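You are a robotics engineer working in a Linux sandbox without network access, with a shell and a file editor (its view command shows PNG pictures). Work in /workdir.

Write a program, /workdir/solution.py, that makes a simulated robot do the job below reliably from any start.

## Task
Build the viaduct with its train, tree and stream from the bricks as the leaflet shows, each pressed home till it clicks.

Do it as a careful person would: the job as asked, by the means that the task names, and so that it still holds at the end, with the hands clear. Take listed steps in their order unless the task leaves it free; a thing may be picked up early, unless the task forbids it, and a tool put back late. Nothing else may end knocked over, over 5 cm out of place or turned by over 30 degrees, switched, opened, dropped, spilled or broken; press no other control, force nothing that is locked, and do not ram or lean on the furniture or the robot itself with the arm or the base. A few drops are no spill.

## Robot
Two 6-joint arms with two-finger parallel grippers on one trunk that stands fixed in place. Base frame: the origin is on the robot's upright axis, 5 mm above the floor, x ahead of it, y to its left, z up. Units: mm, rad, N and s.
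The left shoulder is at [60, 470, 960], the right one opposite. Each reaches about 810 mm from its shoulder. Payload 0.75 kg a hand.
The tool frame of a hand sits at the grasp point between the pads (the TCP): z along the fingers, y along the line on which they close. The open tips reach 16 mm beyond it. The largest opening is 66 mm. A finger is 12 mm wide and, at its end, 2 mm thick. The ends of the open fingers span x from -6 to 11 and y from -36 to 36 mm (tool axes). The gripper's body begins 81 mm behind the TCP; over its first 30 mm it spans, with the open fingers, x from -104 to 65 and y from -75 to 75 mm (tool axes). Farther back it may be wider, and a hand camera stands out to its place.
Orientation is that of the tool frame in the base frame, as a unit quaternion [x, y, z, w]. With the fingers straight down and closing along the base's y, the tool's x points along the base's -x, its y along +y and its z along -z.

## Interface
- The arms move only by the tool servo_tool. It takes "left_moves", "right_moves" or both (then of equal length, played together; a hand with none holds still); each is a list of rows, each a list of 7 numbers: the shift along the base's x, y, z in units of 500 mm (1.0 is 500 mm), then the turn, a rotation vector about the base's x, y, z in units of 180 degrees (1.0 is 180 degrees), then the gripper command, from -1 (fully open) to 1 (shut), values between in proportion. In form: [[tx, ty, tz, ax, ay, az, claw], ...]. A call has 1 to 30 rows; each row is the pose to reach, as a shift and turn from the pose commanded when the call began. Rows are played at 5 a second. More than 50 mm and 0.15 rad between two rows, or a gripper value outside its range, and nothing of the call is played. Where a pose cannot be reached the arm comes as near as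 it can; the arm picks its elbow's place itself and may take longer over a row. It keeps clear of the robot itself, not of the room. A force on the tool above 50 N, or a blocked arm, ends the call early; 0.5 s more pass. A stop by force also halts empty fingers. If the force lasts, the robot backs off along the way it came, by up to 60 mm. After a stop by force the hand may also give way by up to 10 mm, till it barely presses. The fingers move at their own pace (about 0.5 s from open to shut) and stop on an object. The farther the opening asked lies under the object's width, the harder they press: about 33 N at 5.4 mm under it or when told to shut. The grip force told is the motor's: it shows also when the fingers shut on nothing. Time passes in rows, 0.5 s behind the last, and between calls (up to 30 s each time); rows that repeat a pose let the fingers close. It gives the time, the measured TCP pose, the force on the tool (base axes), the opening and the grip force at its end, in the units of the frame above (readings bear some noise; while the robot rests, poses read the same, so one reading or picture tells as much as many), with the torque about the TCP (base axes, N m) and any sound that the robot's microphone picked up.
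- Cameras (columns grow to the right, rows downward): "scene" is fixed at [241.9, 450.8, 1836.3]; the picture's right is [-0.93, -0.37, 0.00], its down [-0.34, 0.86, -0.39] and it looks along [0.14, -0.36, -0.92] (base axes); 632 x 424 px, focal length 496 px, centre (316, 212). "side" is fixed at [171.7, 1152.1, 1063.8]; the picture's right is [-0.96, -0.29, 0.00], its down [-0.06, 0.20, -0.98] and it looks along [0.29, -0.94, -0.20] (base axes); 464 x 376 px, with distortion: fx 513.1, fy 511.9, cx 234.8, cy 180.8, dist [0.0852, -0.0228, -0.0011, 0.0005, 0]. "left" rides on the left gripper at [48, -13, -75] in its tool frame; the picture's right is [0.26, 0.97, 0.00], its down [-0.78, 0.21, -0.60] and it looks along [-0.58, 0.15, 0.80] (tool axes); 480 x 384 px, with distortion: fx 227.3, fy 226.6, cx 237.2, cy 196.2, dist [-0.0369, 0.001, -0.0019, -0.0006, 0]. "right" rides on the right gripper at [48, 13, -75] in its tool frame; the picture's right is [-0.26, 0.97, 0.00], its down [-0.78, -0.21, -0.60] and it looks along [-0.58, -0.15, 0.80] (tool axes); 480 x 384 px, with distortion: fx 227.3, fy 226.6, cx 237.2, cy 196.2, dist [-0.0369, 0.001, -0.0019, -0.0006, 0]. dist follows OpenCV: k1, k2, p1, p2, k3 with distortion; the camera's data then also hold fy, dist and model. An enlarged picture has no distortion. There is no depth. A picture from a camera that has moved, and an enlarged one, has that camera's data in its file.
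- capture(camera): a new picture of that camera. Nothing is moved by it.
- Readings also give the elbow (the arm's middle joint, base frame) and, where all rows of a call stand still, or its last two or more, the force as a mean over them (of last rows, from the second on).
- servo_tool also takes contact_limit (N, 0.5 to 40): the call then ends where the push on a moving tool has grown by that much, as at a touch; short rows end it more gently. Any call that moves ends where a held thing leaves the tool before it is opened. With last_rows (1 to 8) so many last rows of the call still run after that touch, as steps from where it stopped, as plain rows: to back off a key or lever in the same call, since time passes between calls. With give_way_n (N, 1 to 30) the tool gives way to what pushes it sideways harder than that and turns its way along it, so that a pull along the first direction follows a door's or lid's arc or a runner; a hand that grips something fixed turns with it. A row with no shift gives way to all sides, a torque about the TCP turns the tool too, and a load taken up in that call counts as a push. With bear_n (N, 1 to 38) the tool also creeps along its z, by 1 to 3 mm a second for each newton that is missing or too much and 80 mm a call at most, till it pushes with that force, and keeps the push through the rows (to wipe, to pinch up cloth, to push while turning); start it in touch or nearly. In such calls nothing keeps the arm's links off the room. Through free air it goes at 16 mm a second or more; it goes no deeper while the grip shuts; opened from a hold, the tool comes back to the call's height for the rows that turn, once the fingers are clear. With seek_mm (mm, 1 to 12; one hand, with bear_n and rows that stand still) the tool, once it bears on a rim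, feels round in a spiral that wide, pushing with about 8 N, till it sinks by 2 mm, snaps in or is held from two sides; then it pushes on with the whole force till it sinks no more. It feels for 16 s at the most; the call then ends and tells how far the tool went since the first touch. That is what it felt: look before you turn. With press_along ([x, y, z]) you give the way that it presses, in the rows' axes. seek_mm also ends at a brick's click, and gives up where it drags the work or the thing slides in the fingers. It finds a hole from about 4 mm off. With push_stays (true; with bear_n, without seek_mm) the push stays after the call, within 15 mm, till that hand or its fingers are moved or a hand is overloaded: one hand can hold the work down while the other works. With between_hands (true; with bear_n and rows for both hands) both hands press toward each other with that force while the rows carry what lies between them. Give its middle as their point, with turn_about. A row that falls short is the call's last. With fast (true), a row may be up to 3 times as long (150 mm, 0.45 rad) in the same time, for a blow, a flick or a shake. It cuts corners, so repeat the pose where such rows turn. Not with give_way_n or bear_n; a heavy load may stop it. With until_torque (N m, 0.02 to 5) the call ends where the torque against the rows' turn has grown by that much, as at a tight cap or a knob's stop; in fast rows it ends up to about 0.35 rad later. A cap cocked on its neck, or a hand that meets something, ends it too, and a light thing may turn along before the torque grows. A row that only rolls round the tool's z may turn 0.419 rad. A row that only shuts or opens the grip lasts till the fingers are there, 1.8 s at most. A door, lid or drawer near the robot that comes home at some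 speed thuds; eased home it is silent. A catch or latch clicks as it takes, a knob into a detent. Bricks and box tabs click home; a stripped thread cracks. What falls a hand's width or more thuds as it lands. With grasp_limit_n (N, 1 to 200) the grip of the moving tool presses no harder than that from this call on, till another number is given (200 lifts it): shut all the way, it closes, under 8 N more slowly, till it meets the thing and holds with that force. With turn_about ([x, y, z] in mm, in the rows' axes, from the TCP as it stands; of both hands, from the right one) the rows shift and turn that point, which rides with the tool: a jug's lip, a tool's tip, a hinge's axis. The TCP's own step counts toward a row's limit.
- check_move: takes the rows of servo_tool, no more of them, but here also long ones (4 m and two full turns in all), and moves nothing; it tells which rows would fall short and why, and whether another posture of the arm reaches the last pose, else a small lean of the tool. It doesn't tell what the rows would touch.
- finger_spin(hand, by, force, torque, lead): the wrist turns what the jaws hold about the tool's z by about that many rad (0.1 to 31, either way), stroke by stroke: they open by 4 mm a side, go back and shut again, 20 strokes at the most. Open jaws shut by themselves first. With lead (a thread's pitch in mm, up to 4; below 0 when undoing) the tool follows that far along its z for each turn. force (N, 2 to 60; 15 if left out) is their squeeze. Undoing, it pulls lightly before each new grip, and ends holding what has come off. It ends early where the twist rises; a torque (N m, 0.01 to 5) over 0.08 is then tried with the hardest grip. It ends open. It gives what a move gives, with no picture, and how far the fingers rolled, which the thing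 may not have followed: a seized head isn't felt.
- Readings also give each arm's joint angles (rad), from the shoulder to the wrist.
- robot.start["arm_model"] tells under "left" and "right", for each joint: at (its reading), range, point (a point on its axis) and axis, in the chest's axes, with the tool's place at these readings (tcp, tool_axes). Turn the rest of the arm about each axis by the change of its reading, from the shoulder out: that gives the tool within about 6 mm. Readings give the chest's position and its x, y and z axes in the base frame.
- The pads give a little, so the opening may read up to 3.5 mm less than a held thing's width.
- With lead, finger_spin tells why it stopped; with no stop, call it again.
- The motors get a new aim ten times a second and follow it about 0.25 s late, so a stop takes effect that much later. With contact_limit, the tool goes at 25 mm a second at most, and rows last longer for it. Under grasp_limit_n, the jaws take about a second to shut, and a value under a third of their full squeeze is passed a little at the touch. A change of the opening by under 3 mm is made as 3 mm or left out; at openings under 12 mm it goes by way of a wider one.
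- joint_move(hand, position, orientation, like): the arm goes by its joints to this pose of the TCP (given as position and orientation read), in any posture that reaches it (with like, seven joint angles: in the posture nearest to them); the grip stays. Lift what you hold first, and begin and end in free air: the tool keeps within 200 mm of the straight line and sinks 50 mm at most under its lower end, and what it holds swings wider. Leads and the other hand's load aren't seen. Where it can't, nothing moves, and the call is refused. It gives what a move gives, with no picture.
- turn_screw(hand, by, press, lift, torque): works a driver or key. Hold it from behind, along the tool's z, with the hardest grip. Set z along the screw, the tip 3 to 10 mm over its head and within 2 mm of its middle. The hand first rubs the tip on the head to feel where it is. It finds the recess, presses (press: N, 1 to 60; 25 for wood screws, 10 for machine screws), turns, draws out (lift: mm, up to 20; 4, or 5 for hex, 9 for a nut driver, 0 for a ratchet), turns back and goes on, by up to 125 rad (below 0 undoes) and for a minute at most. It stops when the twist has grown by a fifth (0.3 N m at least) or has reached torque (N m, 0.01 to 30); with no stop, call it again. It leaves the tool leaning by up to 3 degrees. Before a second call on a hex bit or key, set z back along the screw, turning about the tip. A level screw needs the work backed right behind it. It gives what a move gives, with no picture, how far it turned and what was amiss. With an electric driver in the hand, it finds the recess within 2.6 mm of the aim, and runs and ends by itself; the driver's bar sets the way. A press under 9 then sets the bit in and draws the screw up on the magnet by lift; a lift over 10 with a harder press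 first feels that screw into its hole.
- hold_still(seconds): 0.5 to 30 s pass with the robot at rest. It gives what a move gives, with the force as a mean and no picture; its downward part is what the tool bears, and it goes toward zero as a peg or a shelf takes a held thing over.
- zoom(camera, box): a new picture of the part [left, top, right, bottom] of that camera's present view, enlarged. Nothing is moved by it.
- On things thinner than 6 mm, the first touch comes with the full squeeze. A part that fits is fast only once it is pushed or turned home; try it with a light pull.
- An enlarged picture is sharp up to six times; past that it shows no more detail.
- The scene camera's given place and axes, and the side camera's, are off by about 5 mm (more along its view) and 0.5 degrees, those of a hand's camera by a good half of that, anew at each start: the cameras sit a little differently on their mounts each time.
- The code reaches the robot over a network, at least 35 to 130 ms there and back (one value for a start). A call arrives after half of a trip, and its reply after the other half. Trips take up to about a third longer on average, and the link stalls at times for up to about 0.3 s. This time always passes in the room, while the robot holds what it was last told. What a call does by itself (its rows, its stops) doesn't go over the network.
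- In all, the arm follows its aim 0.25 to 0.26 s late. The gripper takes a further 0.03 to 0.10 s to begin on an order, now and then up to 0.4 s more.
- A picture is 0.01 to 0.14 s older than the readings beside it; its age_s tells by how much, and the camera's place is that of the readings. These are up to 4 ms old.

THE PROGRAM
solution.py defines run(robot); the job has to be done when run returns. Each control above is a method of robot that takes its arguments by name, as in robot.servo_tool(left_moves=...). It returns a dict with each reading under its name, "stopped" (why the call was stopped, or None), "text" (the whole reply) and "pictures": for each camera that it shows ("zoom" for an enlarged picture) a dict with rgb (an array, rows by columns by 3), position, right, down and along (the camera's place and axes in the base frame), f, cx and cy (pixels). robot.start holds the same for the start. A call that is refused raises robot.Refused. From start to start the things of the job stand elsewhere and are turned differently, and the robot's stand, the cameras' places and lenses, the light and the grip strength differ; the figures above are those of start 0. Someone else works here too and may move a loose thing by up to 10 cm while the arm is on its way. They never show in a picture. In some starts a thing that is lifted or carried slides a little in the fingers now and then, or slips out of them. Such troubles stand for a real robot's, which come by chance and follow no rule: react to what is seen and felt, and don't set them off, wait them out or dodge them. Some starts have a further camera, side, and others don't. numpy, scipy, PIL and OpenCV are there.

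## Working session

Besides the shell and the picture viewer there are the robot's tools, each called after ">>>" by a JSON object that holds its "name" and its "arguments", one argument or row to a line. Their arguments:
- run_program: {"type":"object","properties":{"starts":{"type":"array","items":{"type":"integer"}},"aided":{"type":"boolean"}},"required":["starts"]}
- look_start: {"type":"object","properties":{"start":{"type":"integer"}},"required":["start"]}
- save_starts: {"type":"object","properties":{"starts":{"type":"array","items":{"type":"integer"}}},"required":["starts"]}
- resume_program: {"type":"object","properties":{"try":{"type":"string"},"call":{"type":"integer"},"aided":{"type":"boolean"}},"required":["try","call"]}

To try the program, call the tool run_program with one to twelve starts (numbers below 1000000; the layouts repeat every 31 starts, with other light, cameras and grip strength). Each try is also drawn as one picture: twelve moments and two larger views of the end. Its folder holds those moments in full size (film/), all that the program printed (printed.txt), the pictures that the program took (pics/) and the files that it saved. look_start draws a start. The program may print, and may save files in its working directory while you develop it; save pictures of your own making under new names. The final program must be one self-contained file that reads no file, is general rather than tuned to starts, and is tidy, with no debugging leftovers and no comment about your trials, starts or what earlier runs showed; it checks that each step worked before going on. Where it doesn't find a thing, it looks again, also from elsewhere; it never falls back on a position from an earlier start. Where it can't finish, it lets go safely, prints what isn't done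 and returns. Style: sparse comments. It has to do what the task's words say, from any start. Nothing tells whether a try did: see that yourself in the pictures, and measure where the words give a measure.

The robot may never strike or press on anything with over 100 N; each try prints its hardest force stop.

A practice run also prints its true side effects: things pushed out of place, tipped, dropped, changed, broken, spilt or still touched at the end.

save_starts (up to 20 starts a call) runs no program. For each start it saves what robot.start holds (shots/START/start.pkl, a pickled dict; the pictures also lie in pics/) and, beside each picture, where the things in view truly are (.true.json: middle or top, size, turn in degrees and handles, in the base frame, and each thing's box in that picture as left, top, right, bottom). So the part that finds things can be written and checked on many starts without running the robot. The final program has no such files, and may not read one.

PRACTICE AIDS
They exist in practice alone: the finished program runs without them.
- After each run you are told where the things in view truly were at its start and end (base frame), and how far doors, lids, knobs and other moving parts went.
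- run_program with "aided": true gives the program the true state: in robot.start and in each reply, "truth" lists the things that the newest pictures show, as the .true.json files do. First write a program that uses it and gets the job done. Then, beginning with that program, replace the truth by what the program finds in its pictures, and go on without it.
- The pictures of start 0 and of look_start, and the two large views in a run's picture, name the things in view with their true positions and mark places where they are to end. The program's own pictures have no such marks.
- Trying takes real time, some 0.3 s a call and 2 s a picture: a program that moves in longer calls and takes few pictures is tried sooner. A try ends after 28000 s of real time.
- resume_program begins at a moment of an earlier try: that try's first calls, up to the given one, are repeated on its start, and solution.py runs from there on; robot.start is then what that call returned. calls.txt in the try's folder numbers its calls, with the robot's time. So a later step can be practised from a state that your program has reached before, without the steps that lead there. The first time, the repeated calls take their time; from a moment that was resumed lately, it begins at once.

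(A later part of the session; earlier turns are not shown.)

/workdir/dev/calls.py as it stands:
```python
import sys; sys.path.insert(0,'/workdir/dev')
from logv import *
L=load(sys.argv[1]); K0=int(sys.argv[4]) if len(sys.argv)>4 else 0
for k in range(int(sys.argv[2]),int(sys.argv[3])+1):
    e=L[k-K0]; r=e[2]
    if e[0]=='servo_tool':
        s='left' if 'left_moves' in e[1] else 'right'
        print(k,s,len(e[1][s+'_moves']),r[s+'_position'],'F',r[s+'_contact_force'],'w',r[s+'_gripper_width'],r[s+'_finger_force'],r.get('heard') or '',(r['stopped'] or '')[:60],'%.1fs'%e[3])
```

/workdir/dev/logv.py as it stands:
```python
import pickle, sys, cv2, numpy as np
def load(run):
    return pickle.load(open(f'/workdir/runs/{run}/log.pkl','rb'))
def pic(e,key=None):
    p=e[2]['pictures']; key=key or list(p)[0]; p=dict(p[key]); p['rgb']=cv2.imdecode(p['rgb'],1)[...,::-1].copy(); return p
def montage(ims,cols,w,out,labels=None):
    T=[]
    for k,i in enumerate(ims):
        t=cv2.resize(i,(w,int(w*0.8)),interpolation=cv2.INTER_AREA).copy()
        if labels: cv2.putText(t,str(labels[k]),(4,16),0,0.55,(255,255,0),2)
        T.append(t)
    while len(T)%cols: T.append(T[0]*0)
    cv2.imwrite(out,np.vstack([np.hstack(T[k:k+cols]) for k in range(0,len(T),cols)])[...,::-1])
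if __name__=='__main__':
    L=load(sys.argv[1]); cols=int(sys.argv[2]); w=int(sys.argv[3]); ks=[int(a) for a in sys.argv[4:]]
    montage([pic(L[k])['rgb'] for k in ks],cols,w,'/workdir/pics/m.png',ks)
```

View /workdir/pics/m.png

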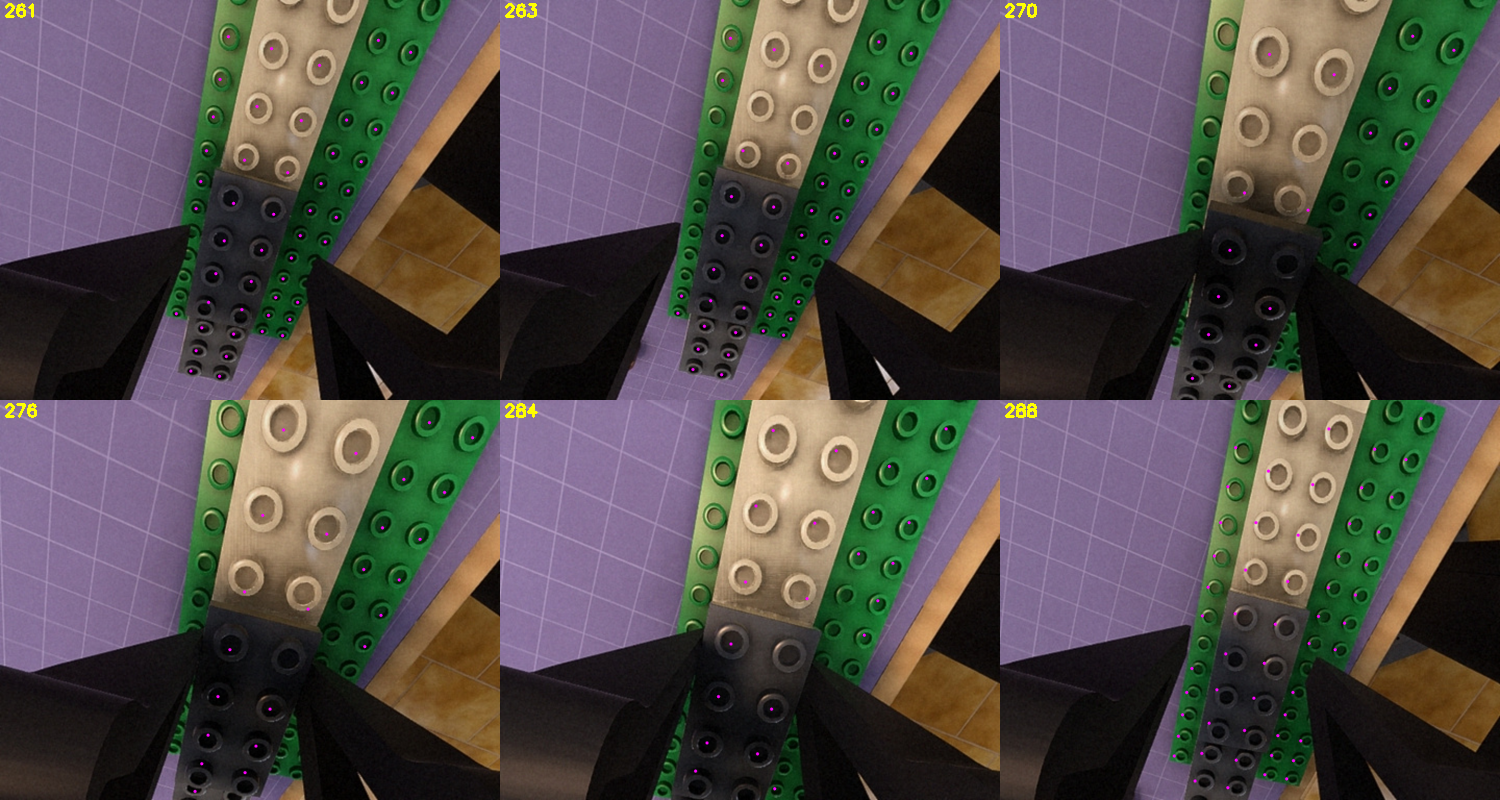

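```bash
cd /workdir && cat src/e_sight.py
```

```text
# ---------------------------------------------------------------- close looks

def in_sight(view, camera, studs, blockers, margin=1.0):
    rim = rims(studs)
    seen = view.shows(carry(inv(camera), rim)).all(1)
    for piece in blockers:
        seen[seen] = ~piece.hides(camera[:3, 3], rim[seen], margin).any(1)
    return seen


def lattice_offset(studs, rings, strengths):
    """The small turn and shift that lays most of the studs on rings."""
    middle = studs.mean(0) * (1, 1, 0)
    step = 1.2 / max(norm((studs - middle)[:, :2]).max(), PITCH / 2)
    i, j = np.nonzero(np.abs(studs[:, None, 2] - rings[:, 2]) < 1)
    bins, best = np.arange(-12.5, 13), (0, np.eye(4))
    nearness = 1 - 0.01 * norm(grid(bins[1:] - 0.5, bins[1:] - 0.5)).reshape(25, 25)
    for yaw in np.arange(-7, 8) * step:
        turn = shift(*middle) @ flat(0, 0, 0, yaw) @ shift(*-middle)
        votes = np.histogram2d(*(rings[j] - carry(turn, studs[i])).T[:2], bins, weights=strengths[j])[0]
        votes = cv2.GaussianBlur(votes, (0, 0), 1.3, borderType=cv2.BORDER_CONSTANT) * nearness * (1 - 0.2 * abs(yaw))
        if votes.max() > best[0]:
            best = votes.max(), shift(*np.array(np.unravel_index(votes.argmax(), votes.shape)) - 12) @ turn
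    return best[1]


def open_studs(body):
    """The studs of a group of pieces that no piece covers, in the frame of the first."""
    studs = np.vstack([carry(piece.T, piece.studs) for piece in body])
    covered = np.any([piece.distance(studs + (0, 0, 1)) < 0 for piece in body], 0)
    return carry(inv(body[0].T), studs[~covered])


def sight(hand, view, body, others, leap=1, leaning=False):
    """Finds a rigid group of pieces, up to so many studs off, in a picture; corrects it and the hand's errors."""
    frame = body[0].T
    M, H = hand.expect(frame)
    studs = open_studs(body)

    def visible(offset):
        for piece in body:
            piece.T = frame @ offset @ piece.seat
        return in_sight(view, hand.camera(), carry(frame @ offset, studs), body + others)

    def rings_round(offset, points, margin):
        levels = [points[np.abs(points[:, 2] - z) < 0.5] for z in np.unique(points[:, 2].round(1))]
        found = [view.rings(M @ offset, p[0, 2], p.min(0)[:2] - margin, p.max(0)[:2] + margin) for p in levels]
        if sum(len(strengths) for _, strengths in found) < 2:
            raise Trouble(f"no studs where the {body[0].name} should be")
        return tuple(np.concatenate(part) for part in zip(*found))

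    def score(offset):
        met, seen = cKDTree(rings).query(carry(offset, studs))[0] < 2.5, visible(offset)
        return np.sum(met * (0.5 + seen) - 0.5 * seen) - np.sqrt(met.sum()) * min(norm(offset[:2, 3]) / 40, 0.4)

    try:
        expected = studs[visible(np.eye(4))]
        rings, strengths = rings_round(np.eye(4), expected, 44 if leap else 16)
        offset, steps = lattice_offset(expected, rings, strengths), np.arange(-leap - 1, leap + 2) * PITCH
        options = [offset @ shift(*step) for step in grid(steps, steps)]
        offset = max(options, key=score) if leap else min(options, key=lambda T: norm(carry(T, expected) - expected).sum())
        six = untwist(offset)
        prior = H @ hand.doubt @ H.T + spread(1.5, 1.5, 0.1, 0.001, 0.001, 0.03) + leaning * spread(4, 4, 6, 0.2, 0.2, 0.1)
        if six @ inv(prior) @ six > 14:
            prior += spread(20, 20, 0, 0, 0, 0.3)
        for reach in (3.5, 1.0):
            expected = studs[visible(twist(six))]
            rings = rings_round(twist(six), expected, 12)[0]
            distance, nearest = cKDTree(rings).query(expected)
            met = distance < reach
            if met.sum() < max(min(3, len(studs)), 0.45 * len(expected)) or norm(offset[:2, 3]) > 1.7 * PITCH:
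                raise Trouble(f"the {body[0].name} is not where it was")
            marks = stud_marks(expected[met], view.pixels(carry(M @ twist(six), rings[nearest[met]])))
            six, covariance = fit_pose(view, M, marks, prior, six)
        if not leaning:
            if abs(six[2]) > 2.5 + 3 * np.sqrt(prior[2, 2]):
                raise Trouble(f"the {body[0].name} does not lie flat on the table")
            hand.learn(H, prior, six, covariance)
        found = hand.camera() @ M @ twist(six)
        frame = found if leaning else flat(*found[:2, 3], frame[2, 3], yaw_of(found))
        return M @ twist(six)
    finally:
        for piece in body:
            piece.T = frame @ piece.seat


def fit_piece(view, M, piece, prior, blockers=()):
    """The full pose in the camera of one piece that lies near M, from its studs and edges; and how well it fits."""
    rings, strengths = view.rings(M, piece.top, -piece.half - 14, piece.half + 14, least=0.5)
    studs = piece.studs[in_sight(view, piece.T @ inv(M), carry(piece.T, piece.studs), blockers)]
    marks, six, clearness = np.zeros((0, 8)), np.zeros(6), np.zeros(0)
    if len(rings) and len(studs):
        slides = grid(np.arange(-7, 7.1), np.arange(-7, 7.1), [0])
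        distance, nearest = cKDTree(rings).query(studs + slides[:, None])
        best = (strengths[nearest] ** 2 * np.exp(-(distance / 2.5) ** 2)).sum(1).argmax()
        met = distance[best] < 3.5
        marks = stud_marks(studs[met], view.pixels(carry(M, rings[nearest[best, met]])))
        six = fit_pose(view, M, marks, prior)[0]
        clearness = np.tile(strengths[nearest[best, met]], 2) / (2 * len(studs))
    eye = inv(M @ twist(six))[:3, 3]
    points, directions = piece.edges(eye)
    seen = view.shows(carry(M @ twist(six), points))
    for stud in piece.studs:
        seen &= ~blocked(eye, points, stud - (5, 5, STUD), stud + (5, 5, 0.3))
    for other in blockers:
        seen &= ~other.hides(carry(piece.T, eye), carry(piece.T, points))
    for reach in (2.0, 1.0, 0.6):
        edges = edge_marks(view, M @ twist(six), points[seen], directions[seen], reach)
        six = fit_pose(view, M, np.r_[marks, edges], prior, six, (4, 2, 1.5))[0]
    M = M @ twist(six)
    on_studs, on_edges = (np.exp(-(misfit(view, M, part) / 0.35) ** 2) for part in (marks, edges))
    return M, (on_studs @ clearness + on_edges.sum() / max(seen.sum(), 10)) / 2


def search_piece(view, M, piece, prior, changes, blockers=()):
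    """Like fit_piece; where that fits badly, it also starts from changed poses."""
    found, quality = fit_piece(view, M, piece, prior, blockers)
    if quality > GOOD_FIT and norm((found - M)[:3, 3]) < 1:
        return found, quality
    other = max((fit_piece(view, M @ change, piece, prior, blockers) for change in changes), key=lambda f: f[1])[0]
    other, other_quality = fit_piece(view, other, piece, prior, blockers)
    return other if other_quality > quality + 0.03 else found, max(quality, other_quality)


def sight_piece(hand, piece, site, least_fit):
    """Corrects the pose of a piece or of the model. Among others, a piece may be tilted or be mistaken for them."""
    view, others = hand.picture(CLOSE_VIEW), [other for other in site.model + site.loose if other is not piece]
    underside = carry(piece.T, piece_points(piece))
    touching = site.on_model(piece) or any(other.distance(underside).min() < 1.5 for other in others)
    if piece is site.base:
        sight(hand, view, site.model, site.loose, leap=0)
    elif touching or site.setbacks_near(piece.T[:3, 3]):
        M = sight(hand, view, [piece], others, leaning=True)
        quality = fit_piece(view, M, piece, spread(0.3, 0.3, 0.5, 0.01, 0.01, 0.01), others)[1]
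        their_studs = cKDTree(np.vstack([carry(other.T, other.studs) for other in others]))
        if touching and quality < least_fit or np.median(their_studs.query(carry(piece.T, piece.studs))[0]) < STUD:
            raise Trouble("the studs seen belong to another piece")
    else:
        sight(hand, view, [piece], others)


def measure_hold(hand, view):
    """How the held piece lies in the fingers, and how well that fits the picture."""
    view, piece, hold = copy(view), hand.held, hand.hold
    view.clear = np.ones_like(view.clear)
    axes = np.kron(np.eye(2), hold[:3, :3])
    prior = axes.T @ spread(1, 0.7, 1, 0.03, 0.05, 0.1 if piece.kind.shape == "round" else 0.02) @ axes
    changes = [inv(hold) @ twist((0, 0, z, 0, lean, 0)) @ hold for z, lean in grid((-3, 0, 3), np.arange(-2, 3) * 0.13)]
    M, quality = search_piece(view, inv(hand.mount) @ hold, piece, prior, changes)
    return hand.mount @ M, quality


def sight_all(hand, views, site):
    """Learns the hand's errors from the pattern of the pieces, however large those errors are."""
    middle, view, level = shift(*hand.tip()[:2, 3], site.table), views[0], site.table + BRICK - 2
    M, H = hand.expect(middle)
    prior = H @ hand.doubt @ H.T + spread(1, 1, 0.3, 0.003, 0.003, 0.005)
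    for each in views:
        each.T = hand.camera()
    rings, strengths = gather_rings(views, level)
    pixels, tree = view.pixels(carry(inv(view.T), rings)), cKDTree(rings)
    groups = [carry(inv(middle) @ piece.T, piece.studs) for piece in site.model + site.loose]
    studs, counts = np.vstack(groups), np.concatenate([np.full(len(group), len(group)) for group in groups])

    def grown(piece, T):
        """How well all pieces fit if this one is what appears at T; and the fit."""
        seen, fit, seed = inv(view.T) @ T @ inv(piece.T) @ middle, (None,), (piece.T - middle)[:3, 3]
        for radius in (norm(piece.half), 90, 160, 400, 400):
            miss, nearest = tree.query(view.on_plane(inv(view.T), view.pixels(carry(seen, studs)), level))
            met = (miss < 5) & (norm((studs - seed)[:, :2]) < radius)
            marks = stud_marks(studs[met], pixels[nearest[met]], 0.7 * counts[met] ** 0.5)
            fit = fit_pose(view, M, marks, prior, fit[0], (20, 4, 2))
            seen = M @ twist(fit[0])
        return (1 - miss[met] / 5) @ counts[met] ** -0.5, fit

    clusters = sorted(clusters_of(rings, strengths, view.T[:3, 3], 0.16), key=lambda c: -c.strengths.sum())
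    score, fit = max((grown(piece, T) for cluster in clusters[:6] for piece in site.loose
                      for T in cluster.placements(piece, site.table)
                      if norm((T - piece.T)[:3, 3]) < 90 and T[:2, 0] @ piece.T[:2, 0] > np.cos(16 * DEG)),
                     key=lambda result: result[0], default=(0, None))
    if score < 9:
        raise Trouble(f"the {hand.side} camera does not recognise the pieces")
    hand.learn(H, prior, *fit)
```

```bash
cd /workdir && python3 dev/tr.py 032_start130 032_start133 032_start113 | cut -c1-330
```

```text
--- 032_start130
 survey 19/19 | 9 15 R 4
#130 lift l grey c1.3 ln10 o1 DROP2 #142 T:it slipped out of the fingers g4.3/0.0 P18 g1.6/0.1 !click P24 g0.0/0.0 | 4 4 10
#224 lift l arch c4.3 ln-22 DROP #235 T:it slipped out of the fingers g32.1/9.2 TAKEBACK #238 T:it is not on its studs -arch survey 12/12 |
#253 #255 T:the arch is not where it was -arch fallen arch [482. 187.] [ 0. -1. 0.] survey 12/12 |
#278 lift l arch c32.1 ln45 -arch fallen arch [481. 153.] [-1. 0. 0.] survey 12/12 |
#309 lift l arch c11.1 ln-14 survey 12/12 | 8 9pf 5pf 4pf
#445 lift l yellow c0.5 ln-0 !thud, thud, thud DROP #455 T:it slipped out of the fingers g-18.8/0.1 TAKEBACK #458 T:it is not on its studs -yello survey 8/8 |
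#473 #475 T:the yellow brick is not where it was -yello fallen yello [282. 216.] [ 0. -1. 0.] survey 8/8 |
#497 lift l yellow c42.0 ln-15 #502 T:the fingers did not get hold of it -yello fallen yello [282. 216.] [0. 1. 0.] survey 8/8 |
#524 lift l yellow c43.0 ln-15 #528 T:the fingers did not get hold of it -yello fallen yello [282. 216.] [0. 1. 0.] survey 8/8 |
#550 lift l yellow c43.3 ln-15 #554 T:the fingers did not get hold of it -yello fallen yello [290. 101.] [0. 1. 0.] survey 8/8 |
#576 lift l yellow c32.1 ln41 #581 T:the fingers did not get hold of it -yello fallen yello [286. 207.] [ 0. -1. 0.] survey 8/8 |
#605 lift l yellow c43.1 ln-15 #609 T:the fingers did not get hold of it -yello fallen yello [292. 114.] [ 0. -1. 0.] survey 8/8 |
#633 lift l yellow c31.4 ln41 #637 T:the fingers did not get hold of it -yello fallen yello [292. 114.] [0. 1. 0.] survey 8/8 |
#661 lift l yellow c32.1 ln-41 #665 T:the fingers did not get hold of it -yello fallen yello [292. 114.] [0. 1. 0.] survey 8/8 |
#689 lift l yellow c32.3 ln34 #694 T:the fingers did not get hold of it -yello fallen yello [292. 114.] [ 0. -1. 0.] survey 8/8 |
#718 lift l yellow c32.4 ln-41 #722 T:the fingers did not get hold of it -yello fallen yello [292. 114.] [ 0. -1. 0.] survey 8/8 |
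#746 lift l yellow c33.2 ln48 #750 T:the fingers did not get hold of it -yello fallen yello [292. 114.] [ 0. -1. 0.] survey 8/8 |
#774 lift l yellow c33.4 ln-34 #778 T:the fingers did not get hold of it -yello fallen yello [292. 114.] [0. 1. 0.] survey 8/8 |
#802 lift l yellow c33.6 ln-27 #806 T:the fingers did not get hold of it -yello fallen yello [292. 114.] [ 0. -1. 0.] survey 8/8 |
#830 lift l yellow c33.8 ln41 #836 T:the fingers did not get hold of it -yello fallen yello [292. 114.] [0. 1. 0.] survey 8/8 |
#860 lift l yellow c34.2 ln34 #864 T:the fingers did not get hold of it -yello fallen yello [292. 114.] [0. 1. 0.] survey 8/8 |
#888 lift l yellow c34.2 ln-48 #892 T:the fingers did not get hold of it #892 T:setting the yellow brick in place failed END real=1519 |
--- 032_start133
 survey 19/19 | R 4
#57 #59 T:no studs where the beige brick should be survey 18/18 | 5 R
#106 lift l beige c1.4 ln10 DROP #117 T:it slipped out of the fingers g6.2/9.1 TAKEBACK #120 T:it is not on its studs survey 17/17 | 4 9 11
#216 drag l grey c7.6 ln40 |
#223 S(-1 2 1 6 -1 1) lift r grey c9.4 ln-25 |
#235 S(7 3 0 0 -0 -0) | 4pf
#262 lift l arch c1.7 ln-0 DROP #272 T:it slipped out of the fingers g4.5/10.7 TAKEBACK | 5 6 4
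#332 lift l deck plate c3.9 ln-0 o4 P24 o1 g0.4/0.1 P18 g0.2/0.1 !click P24 g-0.2/0.1 |
#362 lift l deck plate c7.5 ln-22 o1 DROP2 #376 T:it slipped out of the fingers g7.5/4.1 TAKEBACK | 4pf 5 R 4pf R 4pf
#492 lift l red slope c2.3 ln-0 DROP #503 T:it slipped out of the fingers g-19.0/0.2 TAKEBACK #506 T:it is not on its studs -red s survey 5/5 |
#524 #526 T:no studs where the red slope should be -red s fallen red s [339. 295.] [0. 1. 0.] survey 5/5 |
#551 lift l red slope c9.8 ln-35 #555 T:the fingers did not get hold of it -red s fallen red s [318. 303.] [1. 0. 0.] survey 5/5 |
#581 lift l red slope c11.3 ln-49 !stopped in row 3 (left hand): the held thing left the tool; the commanded pose is now the measured o #585 T:stopped in row 3 (left hand): the held thing left  -red s fallen red s [312. 311.] [-0.7 0. -0.7] survey 5/5 | R
#620 #620 T:none is seen within reach -red s fallen red s [312. 311.] [-0.7 0. -0.7] survey 5/5 | "
#670 RuntimeError: stuck END real=1242 |
--- 032_start113
 survey 19/19 | R 5
#58 lift r beige c5.2 ln-22 o4 P18 o1 !click g0.7/0.0 | 5pf 5 9
#156 lift r grey c3.5 ln20 DROP #168 T:it slipped out of the fingers g-1.8/7.1 TAKEBACK #171 T:it is not on its studs -grey survey 14/14 |
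#187 #189 T:the grey brick is not where it was -grey fallen grey [519. -49.] [ 0. 0. -1.] survey 14/14 |
#212 lift r grey c30.8 ln-40 -grey fallen grey [479. -87.] [ 0. -1. 0.] survey 14/14 |
#244 lift l grey c11.7 ln49 survey 14/14 | 4pf 6 5 7
#361 lift l deck plate c2.2 ln10 DROP #371 T:it slipped out of the fingers g-5.7/0.1 TAKEBACK #374 T:it is not on its studs -deck survey 10/10 |
#390 S(16 -0 -0 0 0 -0) #392 T:the studs seen belong to another piece -deck fallen deck [470. 97.] [ 0. 0. -1.] survey 10/10 |
#415 lift l deck plate c20.9 ln-32 survey 10/10 | 7
#463 lift l deck plate c4.3 ln20 !stopped in row 16 (left hand): the held thing left the tool; the commanded pose is now the measured  #469 T:stopped in row 16 (left hand): the held thing left g3.5/9.2 TAKEBACK | R 6pf 7 4
#565 lift r red c5.3 ln-22 DROP2 !thud, thud #575 T:it slipped out of the fingers g-20.5/0.0 TAKEBACK #578 T:it is not on its studs -red b survey 6/6 |
#594 #596 T:the studs seen belong to another piece -red b survey 5/6 -red b -red b -red b -red b -red b -red b |
#653 #653 T:none is seen within reach -red b survey 5/6 -red b -red b -red b -red b -red b -red b | "
#768 RuntimeError: stuck END real=1296 |
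```

```bash
cd /workdir && python3 dev/calls.py 032_start130 495 503 | cut -c1-200; python3 dev/calls.py 032_start130 631 638 | cut -c1-200; ls runs/032_start130/ runs/032_start130/film; cat dev/sv.py dev/tops2.py
```

```text
498 left 6 [273.9, 209.5, 807.4] F [-1.9, 3.3, 1.6] w 46.0 0.1   1.8s
499 left 3 [274.8, 209.8, 768.3] F [-0.6, 2.1, 1.3] w 46.0 0.0   1.0s
500 left 5 [275.7, 210.6, 770.5] F [0.0, 0.6, 3.0] w 46.0 0.1   1.4s
501 left 1 [275.2, 210.7, 769.5] F [-0.9, 1.7, 2.0] w 0.0 25.6   0.8s
502 left 1 [275.3, 211.0, 769.2] F [-0.7, 1.8, 1.3] w 46.4 0.1   0.7s
503 left 3 [274.7, 208.8, 807.1] F [0.0, 0.0, -3.8] w 46.4 0.1   0.9s
634 left 24 [278.5, 96.2, 807.0] F [1.1, -2.3, 1.2] w 45.5 0.0   4.8s
635 left 3 [278.8, 95.3, 767.0] F [-1.9, 2.8, 0.8] w 45.5 0.0   1.2s
636 left 1 [278.6, 95.0, 766.8] F [-0.6, 1.0, 1.4] w 0.0 23.8   1.1s
637 left 1 [278.6, 94.8, 766.6] F [-0.1, -0.1, 0.8] w 45.5 0.0   0.8s
638 left 3 [277.9, 95.1, 803.5] F [3.2, -8.3, -3.7] w 45.5 0.2   0.9s
runs/032_start130/:
calls.txt
ck.pkl
film
film.png
log.pkl
pics
pk.pkl
printed.txt
solution.py
trace.txt

runs/032_start130/film:
00_0s.png
01_51s.png
02_93s.png
03_148s.png
04_240s.png
05_321s.png
06_473s.png
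07_588s.png
08_676s.png
09_790s.png
10_873s.png
11_990s.png
# sv.py RUN[:k] ... : redo survey offline, draw top view with rings and names -> pics/m.png
exec(open('/workdir/dev/st.py').read())
def redo(arg):
    run,*k=arg.split(':'); L=load(run); got={}
    global gather_rings
    g0=gather_rings
    def gather_rings(views,z): r=g0(views,z); got.update(views=views,z=z,rings=r); return r
    if k:
        b=state(run,max(a for a in opened(run)[2] if a<=int(k[0]) and L[a-opened(run)[1]][0]=='capture'))[0]; s,r=b.site,b.robot
    else:
        r=Replay(L); r.k=[i for i,e in enumerate(L) if e[0]=='capture'][0]-1; s=Site(TABLE_GUESS)
    try: s.survey(r)
    except Trouble as e: print(e)
    gather_rings=g0; return s,got
def top(s,got,low=(220,-380),high=(760,560),step=.7):
    low,high=np.array(low),np.array(high); z=got['z']; im=None
    for v in got['views']:
        a=v.from_above(v.rgb,inv(v.T),z,low,high,step); m=v.from_above(np.pad(v.clear[1:-1,1:-1],1),inv(v.T),z,low,high,step)>.99
        im=a*0 if im is None else im; im[m]=a[m]
    im=np.ascontiguousarray(im.transpose(1,0,2)[::-1,::-1]); px=lambda p:tuple(int(a) for a in ((high-p[:2])/step)[::-1]); eye=v.T[:3,3]
    for p,w in zip(*got['rings']): cv2.circle(im,px(p),3 if w>.6 else 2,(255,0,255) if w>.6 else (0,255,255),-1)
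    for p in s.loose+s.model[:1]:
        if p.T is None: continue
        c=carry(p.T,np.array([[-1,-1,1],[1,-1,1],[1,1,1],[-1,1,1]])*np.r_[p.half,p.height]); c=eye+(c-eye)*(z-eye[2])/(c[:,2:]-eye[2])
        cv2.polylines(im,[np.array([px(a) for a in c])],True,(255,255,0)); cv2.putText(im,p.name[:7],px(c.mean(0)+(28,20,0)),0,.55,(255,255,255),2)
    return im
if sys.argv[0].endswith('sv.py'):
    cv2.imwrite('/workdir/pics/m.png',np.vstack([top(*redo(a)) for a in sys.argv[1:]])[...,::-1])
exec(open('/workdir/dev/sv.py').read().split("if sys.argv[0].endswith('sv.py')")[0])
ims=[]
for a in sys.argv[1:]:
    s,got=redo(a); c=s.base.T[:2,3]; ims.append(top(s,got,c-(125,165),c+(125,165),.67)[:370,:490])
montage(ims,3,490,'/workdir/pics/m.png',[a[9:] for a in sys.argv[1:]])
```

```bash
cd /workdir && cat src/f_plan.py
```

```text
# ---------------------------------------------------------------- planning

Move = namedtuple("Move", "cost purpose hand piece grasp end")


def hand_points(opening, lowest=0):
    """Points on the fingers, gripper, camera and wrist in the tip frame."""
    fingers = [grid((-5.5 - 0.36 * back, 0, 5.5 + 0.2 * back), np.array([-1, 1]) * (opening / 2 + 2 + 0.48 * back), [-back])
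               for back in (0, 9, 18, 30, 48, 72) if back >= lowest]
    return np.vstack(fingers + [grid(np.linspace(-107, 62, 7), np.linspace(-75, 75, 6), [-97]),
                                grid((35, 70), (-28, 0, 28), [-80]), grid((-115, 62), (-60, 60), [-170]),
                                grid((-50, 50), (-50, 50), [-230])])


def piece_points(piece, margin=0.0):
    a, b = piece.half + margin
    return grid(np.linspace(-a, a, int(a / 10) + 2), np.linspace(-b, b, int(b / 10) + 2), [0])


def grasps(piece, leans, at=0.0):
    """Tip poses, in the piece's frame, that hold it across its width."""
    count = 8 if piece.kind.shape == "round" else len(piece.turns) + (piece.kind.shape == "slope")
    height = 9.0 if piece.height >= BRICK else 1.3
    return np.array([grip(2 * np.pi * k / count, lean * DEG, (at, 0, height + 4.5 * abs(np.sin(lean * DEG))))
                     for k in range(count) for lean in leans])


class Relief:
    """The heights of what stands on and round the table, widened by a narrow and by a wide margin."""

    LOW, CELL, SHAPE = np.array([-200, -900]), 2.0, (900, 600)

    def __init__(self, pieces, table, back, setbacks):
        self.setbacks = setbacks
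        y, x = np.mgrid[:self.SHAPE[0], :self.SHAPE[1]] * self.CELL + self.LOW[::-1, None, None]
        self.maps = []
        for margin in (4, 14):
            leaflet = np.clip((back[0] * x + back[1] * y - back[2] + margin) * LEAFLET_SLOPE, 0, LEAFLET_HEIGHT)
            heights = np.where(x < TRUNK_FRONT + margin, TRUNK_TOP + margin, table + leaflet).astype(np.float32)
            for piece in sorted(pieces, key=lambda p: p.T[2, 3] + p.top):
                corners = carry(piece.T, piece_points(piece, margin))[:, :2]
                cells = cv2.convexHull(((corners - self.LOW) / self.CELL).round().astype(np.int32))
                cv2.fillConvexPoly(heights, cells, piece.T[2, 3] + piece.top + margin / 2)
            self.maps.append(heights)

    def gap(self, poses, points, wide=False):
        """How far the lowest of the points is above the relief, at each pose."""
        x, y, z = np.moveaxis(poses[..., :3, :3] @ points.T + poses[..., :3, 3:], -2, 0)
        i = np.clip((x - self.LOW[0]) / self.CELL + 0.5, 0, self.SHAPE[1] - 1).astype(int)
        j = np.clip((y - self.LOW[1]) / self.CELL + 0.5, 0, self.SHAPE[0] - 1).astype(int)
        return (z - self.maps[wide][j, i]).min(-1)

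    def strain(self, hand, tips, points, least_room=0.04):
        """How awkward the tip poses are for a hand; infinite where it cannot take them."""
        q = hand.angles(np.stack([tips, shift(z=HOVER) @ tips]))
        room = np.minimum(hand.arm.room(q), 1.8 - np.abs(q[..., 3])).min(0)
        cost, able = np.full(room.shape, np.inf), room > least_room
        tips, lean = tips[able], np.arccos(np.clip(-tips[able][:, 2, 2], -1, 1))
        cost[able] = ((lean / (20 * DEG)) ** 2 + (2 * least_room / room[able]) ** 2
                      + np.clip(-self.gap(tips, points, True) / 10, 0, 2)
                      + np.where(self.gap(tips, points) < 0, np.inf, 0)
                      + sum(2 * np.exp(-(((tips - T) / (0.5, 0.5, 0.5, 12)) ** 2).sum((1, 2))) for T in self.setbacks))
        return cost


class Planner:
    """Chooses hands, grasps and resting places that bring a piece to its place in the model."""

    def __init__(self, site, hands, piece, target, daring=0.0):
        self.site, self.hands, self.piece, self.target, self.daring = site, hands, piece, target, daring
        self.relief, self.open = site.relief([piece], daring), hand_points(PICK_OPENING)
        self.turns = np.array([flat(0, 0, 0, k * np.pi / 2) for k in piece.turns])

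    def ways_to_place(self):
        """Each hand and grasp that can set the piece in place with enough of the model in sight, with its cost."""
        site = self.site
        studs, raised = carry(site.base.T, open_studs(site.model)), Piece(self.piece.name, shift(z=25) @ self.target.T)
        options = grasps(self.piece, (-22, -12, 0, 10, 20, 28, 35), site.joints(self.target)[:, 0].mean())
        for hand in self.hands:
            costs = self.relief.strain(hand, self.target.T @ options, hand_points(RELEASE_OPENING, lowest=9), 0.1)
            for cost, grasp in zip(costs[costs < np.inf], options[costs < np.inf]):
                seen = min(in_sight(hand.lens, held.T @ grasp @ hand.mount, studs, site.model + [held], margin).sum()
                           for held, margin in ((self.target, 3), (raised, 1)))
                for turn in self.turns if seen > 3 else ():
                    yield Move(1.5 * cost + (8 / seen) ** 2, "place", hand, self.piece, turn @ grasp,
                               self.target.T @ inv(turn))

    def ways_to_lift(self, T, options=None):
        if options is None:
            options = grasps(self.piece, (-25, -12, 0, 12, 24, 34, 42), self.piece.studs[:, 0].mean() / 2)
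            options = shift(z=min(self.daring, self.piece.height) / 4) @ options
        for hand in self.hands:
            costs = self.relief.strain(hand, T @ options, self.open)
            for cost, grasp in zip(costs[costs < np.inf], options[costs < np.inf]):
                yield Move(cost, "relay", hand, self.piece, grasp, None)

    def direct(self):
        moves = [way._replace(cost=way.cost + self.relief.strain(way.hand, (self.piece.T @ way.grasp)[None], self.open)[0])
                 for way in self.ways_to_place()]
        return cheapest(moves)

    def press(self):
        """The best way to set the shut fingertips on a piece of the model."""
        piece, options, shut = self.piece, grasps(self.piece, range(-30, 31, 10)), hand_points(0, lowest=9)
        options[:, :3, 3] = piece.flat_top(self.site.joints(piece)[:, 0].mean())
        return cheapest(Move(cost, "press", hand, piece, grasp, None) for hand in self.hands
                        for cost, grasp in zip(self.relief.strain(hand, piece.T @ options, shut), options))

    def free_spots(self, piece):
        turns = np.array([flat(0, 0, 0, yaw * DEG) for yaw in range(0, 360, 30)])
        spots = (np.array([shift(*spot) for spot in self.site.spots])[:, None] @ turns).reshape(-1, 4, 4)
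        corners = piece_points(piece) @ spots[:, :2, :3].transpose(0, 2, 1) + spots[:, None, :2, 3]
        spots = spots[self.site.margin(corners).min(1) > 0]
        return spots[self.relief.gap(spots, piece_points(piece), True) > -1]

    def to_free_spot(self, onward):
        return self.to_spot(self.free_spots(self.piece), list(self.ways_to_lift(self.piece.T)), onward)

    def to_spot(self, spots, lifts, onward):
        """The best move to one of the spots, given the cost of going on from there."""
        if not (len(spots) and lifts):
            return None
        costs = self.costs_at(spots, lifts) / 2 + onward(spots) + norm((spots - self.piece.T)[:, :3, 3]) / 1000
        lift, spot = np.unravel_index(costs.argmin(), costs.shape)
        return cheapest([lifts[lift]._replace(cost=costs.min() + RELAY_COST, end=spots[spot])])

    def costs_at(self, spots, ways):
        return np.array([way.cost + self.relief.strain(way.hand, spots @ way.grasp, self.open) for way in ways])

    def relay(self):
        """A move to a spot from which the piece can be set in place."""
        return self.to_free_spot(lambda spots: self.costs_at(spots, self.ways_to_place()).min(0, initial=np.inf))

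    def shelve(self):
        """A move away from the mat's edge and from where the hands pass pieces to each other."""
        return self.to_free_spot(lambda spots: np.where(np.abs(spots[:, 1, 3]) < SHARED + 15, np.inf,
                                                        100 / self.site.margin(spots[:, :2, 3])))

    def ways_to_roll(self):
        """Rolls of a fallen piece about the line between the fingers: grasps, change of pose, and rolls still needed."""
        piece = self.piece
        for heading, whole, short in grid(range(0, 360, 90), (-180, -90, 90, 180), (0, 5, 10)) * DEG:
            ahead, axis = grip(heading, 0)[:3, :2].T
            length, width = np.abs([ahead[:2], axis[:2]]) @ piece.half
            settled = rot(-whole * axis) @ piece.inner[:3, :3]
            if width > PITCH + 1 or settled[2, 2] < piece.inner[2, 2] + (abs(whole) > 2) - 0.01:
                continue
            tipping = np.arctan2(length, piece.height / 2) / DEG
            angle = (192 - tipping if abs(whole) > 2 else np.clip(tipping + 26, 70, 90)) * DEG
            angle = np.sign(whole) * (angle - short)
            after = Fallen(piece.name, None, rotvec(rot(-angle * axis) @ piece.inner[:3, :3]))
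            places = (10 - length, 0, length - 10) if length > PITCH + 1 else [0]
            options = np.array([grip(heading, lean * DEG - angle / 2, at * ahead + (0, 0, piece.height / 2))
                                for lean, at in grid(range(-21, 22, 7), places)])
            on_long_side = abs(settled[2, 1]) > 0.7 and piece.kind.columns > 2
            yield options, after.inner @ inv(piece.inner), 1 - settled[2, 2] + 1.5 * on_long_side + 3 * short

    def roll(self):
        """A move that rolls a fallen piece toward upright, or else takes it to where there is room for that."""
        spots, moves, later = self.free_spots(Piece("arch", None))[::5], [], []
        rolls = list(self.ways_to_roll())
        for options, change, left in rolls:
            if left > min(way[2] for way in rolls) + 1.4:
                continue
            moves.append(self.to_spot(spots @ change, list(self.ways_to_lift(self.piece.T, options)),
                                      lambda at: 20 * left + 100 / self.site.margin(at[:, :2, 3])))
            later += [Move(20 * left, "relay", hand, self.piece, options[len(options) // 2], None) for hand in self.hands]
        return cheapest(moves) or self.to_free_spot(lambda at: self.costs_at(at, later).min(0, initial=100))

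    def drag(self):
        """A pull that brings the piece to where it can be grasped; a shove if a pull would take the model along."""
        piece = self.piece
        if cheapest(self.ways_to_lift(piece.T)):
            return None
        level = flat(*piece.T[:2, 3], self.site.table, yaw_of(piece.T))
        ends = [(pull, cheapest(self.ways_to_lift(pull @ level))) for pull in pulls(15, range(30, 151, 15))
                if self.site.margin((pull @ level)[:2, 3]) > 22]
        if self.site.on_model(piece):
            return cheapest(self.shove(*end) for end in ends if end[1])
        between_studs = piece.studs[:, 0].mean() + piece.kind.columns % 2 * PITCH / 2
        return self.pull([piece], np.array([between_studs, 0, piece.top - STUD / 2]), ends)

    def shove(self, pull, following):
        way = pull[:2, 3] @ self.piece.T[:2, :2]
        behind = -way / (np.abs(way) / (self.piece.half + 10)).max()
        move = self.pull([self.piece], np.r_[behind, self.piece.top / 2], [(pull, following)])
        return move and move._replace(purpose="shove")

    def pull(self, body, spot, ends):
        """The best pull with the shut fingertips at a spot of the piece; ends are shifts with the move that follows."""
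        piece, moves, top = self.piece, [], carry(self.piece.T, spot)
        rest = self.site.relief(body, self.daring) if len(body) > 1 else self.relief
        touches = np.array([grip(heading * DEG, lean * DEG, top + (0, 0, 5 * np.sin(lean * DEG)))
                            for heading, lean in grid(range(0, 360, 15), range(0, 51, 5))])
        for hand in self.hands:
            first = self.relief.strain(hand, touches, hand_points(0))
            best = first.argsort()[:6]
            for pull, following in (end for end in ends if end[1]):
                path = np.linspace(np.eye(4), pull, 10)
                costs = np.maximum(first[best], rest.strain(hand, path[:, None] @ touches[best], hand_points(0)).max(0))
                bumps = np.mean(rest.gap(path[1:] @ piece.T, piece_points(piece)) < -1)
                moves.append(Move(following.cost + norm(pull[:3, 3]) / 50 + 20 * bumps + costs.min(), "drag", hand,
                                  piece, inv(piece.T) @ touches[best[costs.argmin()]], pull @ piece.T))
        return cheapest(moves)


def pulls(step, lengths):
    return [shift(length * np.cos(way * DEG), length * np.sin(way * DEG))
            for way, length in grid(range(0, 360, step), lengths)]


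def cheapest(moves):
    return min((move for move in moves if move and move.cost < np.inf), key=lambda move: move.cost, default=None)


def next_moves(site, hands):
    """Moves toward setting the next piece in place, in order of preference; None where there is no such move."""
    def plan(piece, daring=0.0):
        return Planner(site, hands, piece, site.target(*site.to_do[0]), daring)

    def carrying(daring=0.0):
        move = cheapest(plan(piece, daring).direct() for piece in wanted)
        if not move or move.cost > RELAY_COST:
            move = cheapest([move] + [plan(piece, daring).relay() for piece in wanted])
        return move

    def with_model_shifted(pull):
        start = site.base.T
        site.move_model(pull @ start)
        move = site.margin(carry(site.base.T, site.base.studs)).min() > 0 and carrying()
        astray = norm((site.base.T - site.home)[:2, 3])
        site.move_model(start)
        return pull, move and move._replace(cost=move.cost + (astray / 20) ** 2)

    upright = [piece for piece in site.loose if piece not in site.fallen()]
    named = [piece for piece in site.loose if piece.name == site.to_do[0][0]]
    named = list(filter(site.on_model, named)) or named
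    wanted, others = [piece for piece in upright if piece in named], [piece for piece in upright if piece not in named]
    yield cheapest(plan(piece, 12).roll() for piece in site.fallen())
    yield cheapest(plan(piece, 12).shelve() for piece in filter(site.on_model, others))
    yield cheapest(plan(piece).shelve() for piece in upright if site.margin(piece.T[:2, 3]) < BRINK)
    if not named:
        return
    for daring in (0, 12, 25):
        if site.margin(site.target(*site.to_do[0]).T[:2, 3]) > BRINK:
            yield carrying(daring)
        yield cheapest(plan(piece, daring).drag() for piece in named if daring or not site.on_model(piece))
    if wanted:
        shifts = [with_model_shifted(pull) for pull in pulls(30, (20, 40, 80))]
        yield plan(site.base).pull(site.model, np.array([0, -2 * PITCH, PLATE + STUD / 2]), shifts)
    yield cheapest(plan(piece).shelve() for piece in others if named[0].distance(piece.T[:3, 3]) < 45)
    for piece in sorted(others, key=lambda piece: np.abs(piece.T[:2, 3]).sum()):
        if abs(piece.T[1, 3]) < SHARED:
            yield plan(piece).shelve()
```

```bash
cd /workdir && grep -n "^50[0-9]\|^51[0-9]\|^64[0-9]" runs/032_start130/calls.txt | cut -c1-80 | head -30; python3 dev/tops2.py 032_start130:490 032_start130:520 032_start130:575 032_start130:660 032_start133:545 032_start133:615
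```

```text
500:500 601.6 s servo_tool
501:501 602.7 s servo_tool
502:502 603.7 s servo_tool
503:503 604.9 s servo_tool
504:504 605.8 s joint_move
505:505 609.0 s servo_tool
506:506 609.1 s capture
507:507 609.2 s zoom
508:508 609.3 s zoom
509:509 609.4 s zoom
510:510 609.6 s zoom
511:511 609.7 s zoom
512:512 609.8 s zoom
513:513 609.9 s zoom
514:514 610.0 s zoom
515:515 610.1 s zoom
516:516 610.2 s zoom
517:517 610.3 s zoom
518:518 612.2 s zoom
519:519 616.9 s servo_tool
640:640 731.8 s servo_tool
641:641 731.9 s capture
642:642 732.0 s zoom
643:643 732.1 s zoom
644:644 732.2 s zoom
645:645 732.4 s zoom
646:646 732.5 s zoom
647:647 732.7 s zoom
648:648 732.8 s zoom
649:649 732.9 s zoom
```

View /workdir/pics/m.png

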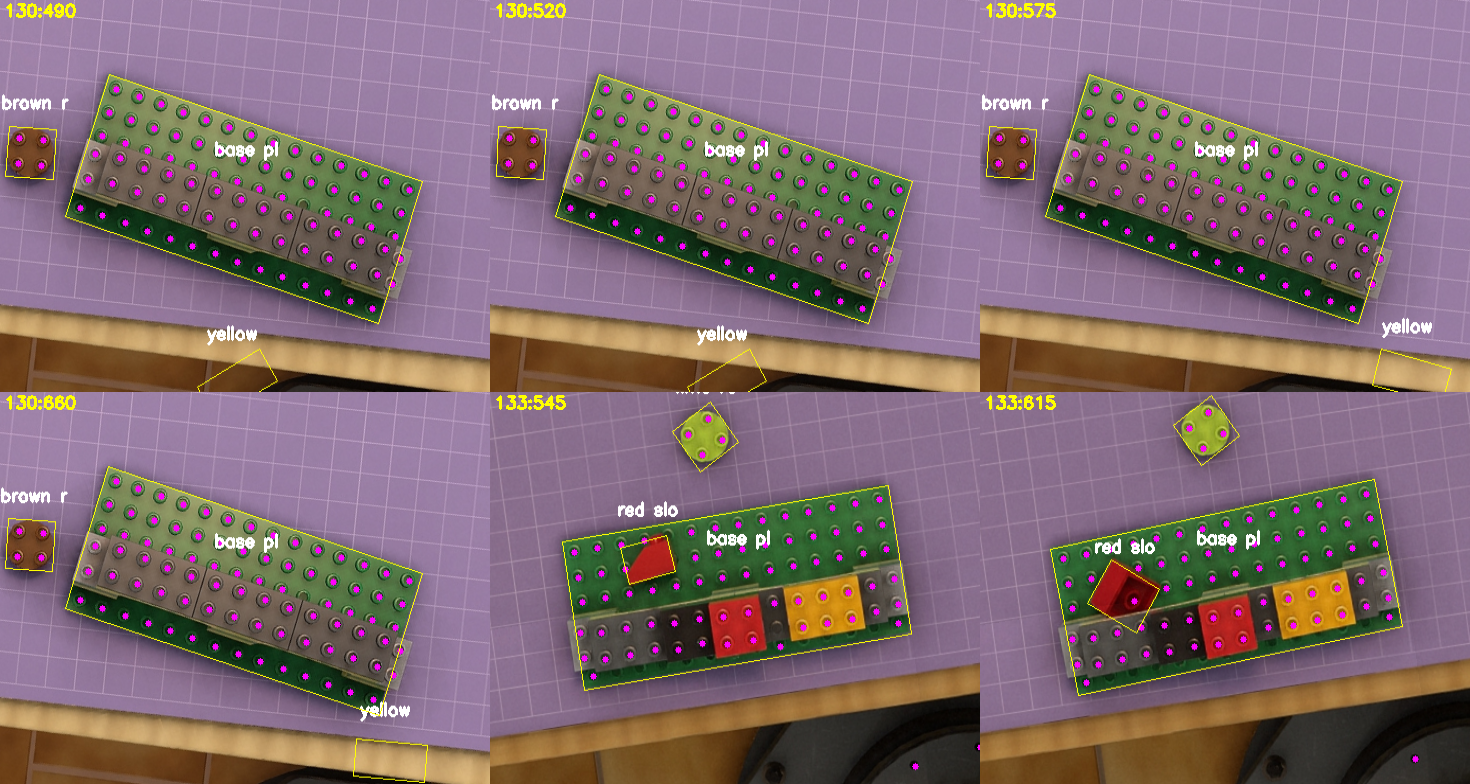

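```bash
cd /workdir && cat dev/t_next.py; cat dev/st.py; sed -n '/def find_fallen/,/^    def [a-z_]*(self/p' src/d_survey.py
```

```text
# t_next.py RUN:k : redo the survey before call k and show the next move
exec(open('/workdir/dev/sv.py').read().split("if sys.argv[0].endswith('sv.py')")[0]); import time
for a in sys.argv[1:]:
    run,k=a.split(':'); L,K0,PK=opened(run); b=state(run,max(a for a in PK if a<=int(k) and L[a-K0][0]=='capture'))[0]; s=b.site
    for p in s.loose: p.lost=p.name==s.to_do[0][0]
    try: s.survey(b.robot)
    except Done as e: print(e)
    t=time.time(); m=next(filter(None,next_moves(s,b.hands)),None)
    print(a,m and (m.purpose,type(m.piece).__name__,m.piece.name,'c%.1f'%m.cost,m.piece.T[:3,3].round()-(0,0,round(s.table)),m.end[:2,3].round(),m.grasp[:3,3].round(1)),'%.1fs'%(time.time()-t))
# exec me: state(run,k) -> builder, hand, view as they were at picture k; draw(view,hand,pieces)
exec(open('/workdir/dev/lib.py').read()); from replay import *
from copy import deepcopy
_s=open('/workdir/dev/trace.py').read(); exec(_s[_s.index('def _rich'):_s.index('def _ck')])
_cache={}
def opened(run):
    if run not in _cache: _cache[run]=(load(run),)+pickle.load(open(f'/workdir/runs/{run}/pk.pkl','rb'))
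    return _cache[run]
def state(run,k):
    L,K0,PK=opened(run); r=Replay(L); r.k=k-K0-1; b=_rich(PK[k],{},r); e=L[k-K0]
    if e[1]['camera']=='scene': return b,None,View(pic(e))
    h=[h for h in b.hands if h.side==e[1]['camera']][0]
    return b,h,h.picture(0)
def draw(view,camera,pieces,im=None,s=2):
    im=cv2.resize(view.rgb,None,fx=s,fy=s,interpolation=cv2.INTER_CUBIC) if im is None else im
    for p in pieces:
        P=carry(p.T,p.studs); ok=in_sight(view,camera,P,pieces)
        for u in view.pixels(carry(inv(camera),P[ok])): cv2.circle(im,tuple(int(a) for a in (u+.5)*s),3,(255,0,255),-1)
    return im
if __name__=='__main__' and len(sys.argv)>3 and sys.argv[0].endswith('st.py'):
    ims=[]; w=int(sys.argv[1]); lab=[]
    for a in sys.argv[2:]:
        if 'start' in a: run=a; continue
        a=min(k for k in opened(run)[2] if k>=int(a)); b,h,v=state(run,a); lab.append(a)
        if h and h.held: h.held.T=h.tip()@h.hold
        ims.append(draw(v,h.camera() if h else v.T,b.site.model+b.site.loose))
    montage(ims,min(len(ims),max(1,1500//w)),w,'/workdir/pics/m.png',lab)
    def find_fallen(self, robot, overview, name):
        """Looks for a piece by its colour and outline, least where the fingers have missed it."""
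        M, eye, likeness = inv(overview.T), overview.T[:3, 3], self.likeness(overview, name, -1) + 1
        spots, scale = workspace(3, self.table + BRICK / 2), overview.scale(self.home[:3, 3])
        spots = spots[self.margin(spots) > -25]
        blobs = cv2.GaussianBlur(likeness, (0, 0), 8 * scale) - 1.5 * cv2.GaussianBlur(likeness, (0, 0), 40 * scale)
        doubts = 3 * (self.margin(spots) < 3) + self.setbacks_near(spots)
        for _ in range(3):
            if name in self.missing():
                spot = spots[(sample(blobs, overview.pixels(carry(M, spots))) * 0.7 ** doubts).argmax()]
                doubts += 9 * (norm(spots - spot) < 30)
                view = scene_zoom(robot, overview.box(overview.pixels(carry(M, spot)), 5))
                spot = toward(eye, spot, self.floors(eye, spot, BRICK / 2)[0] + BRICK / 2) - (0, 0, BRICK / 2)
                self.loose += filter(None, [match_fallen(view, self.likeness(view, name, -0.2), name, spot)])

    def survey(self, robot):
```

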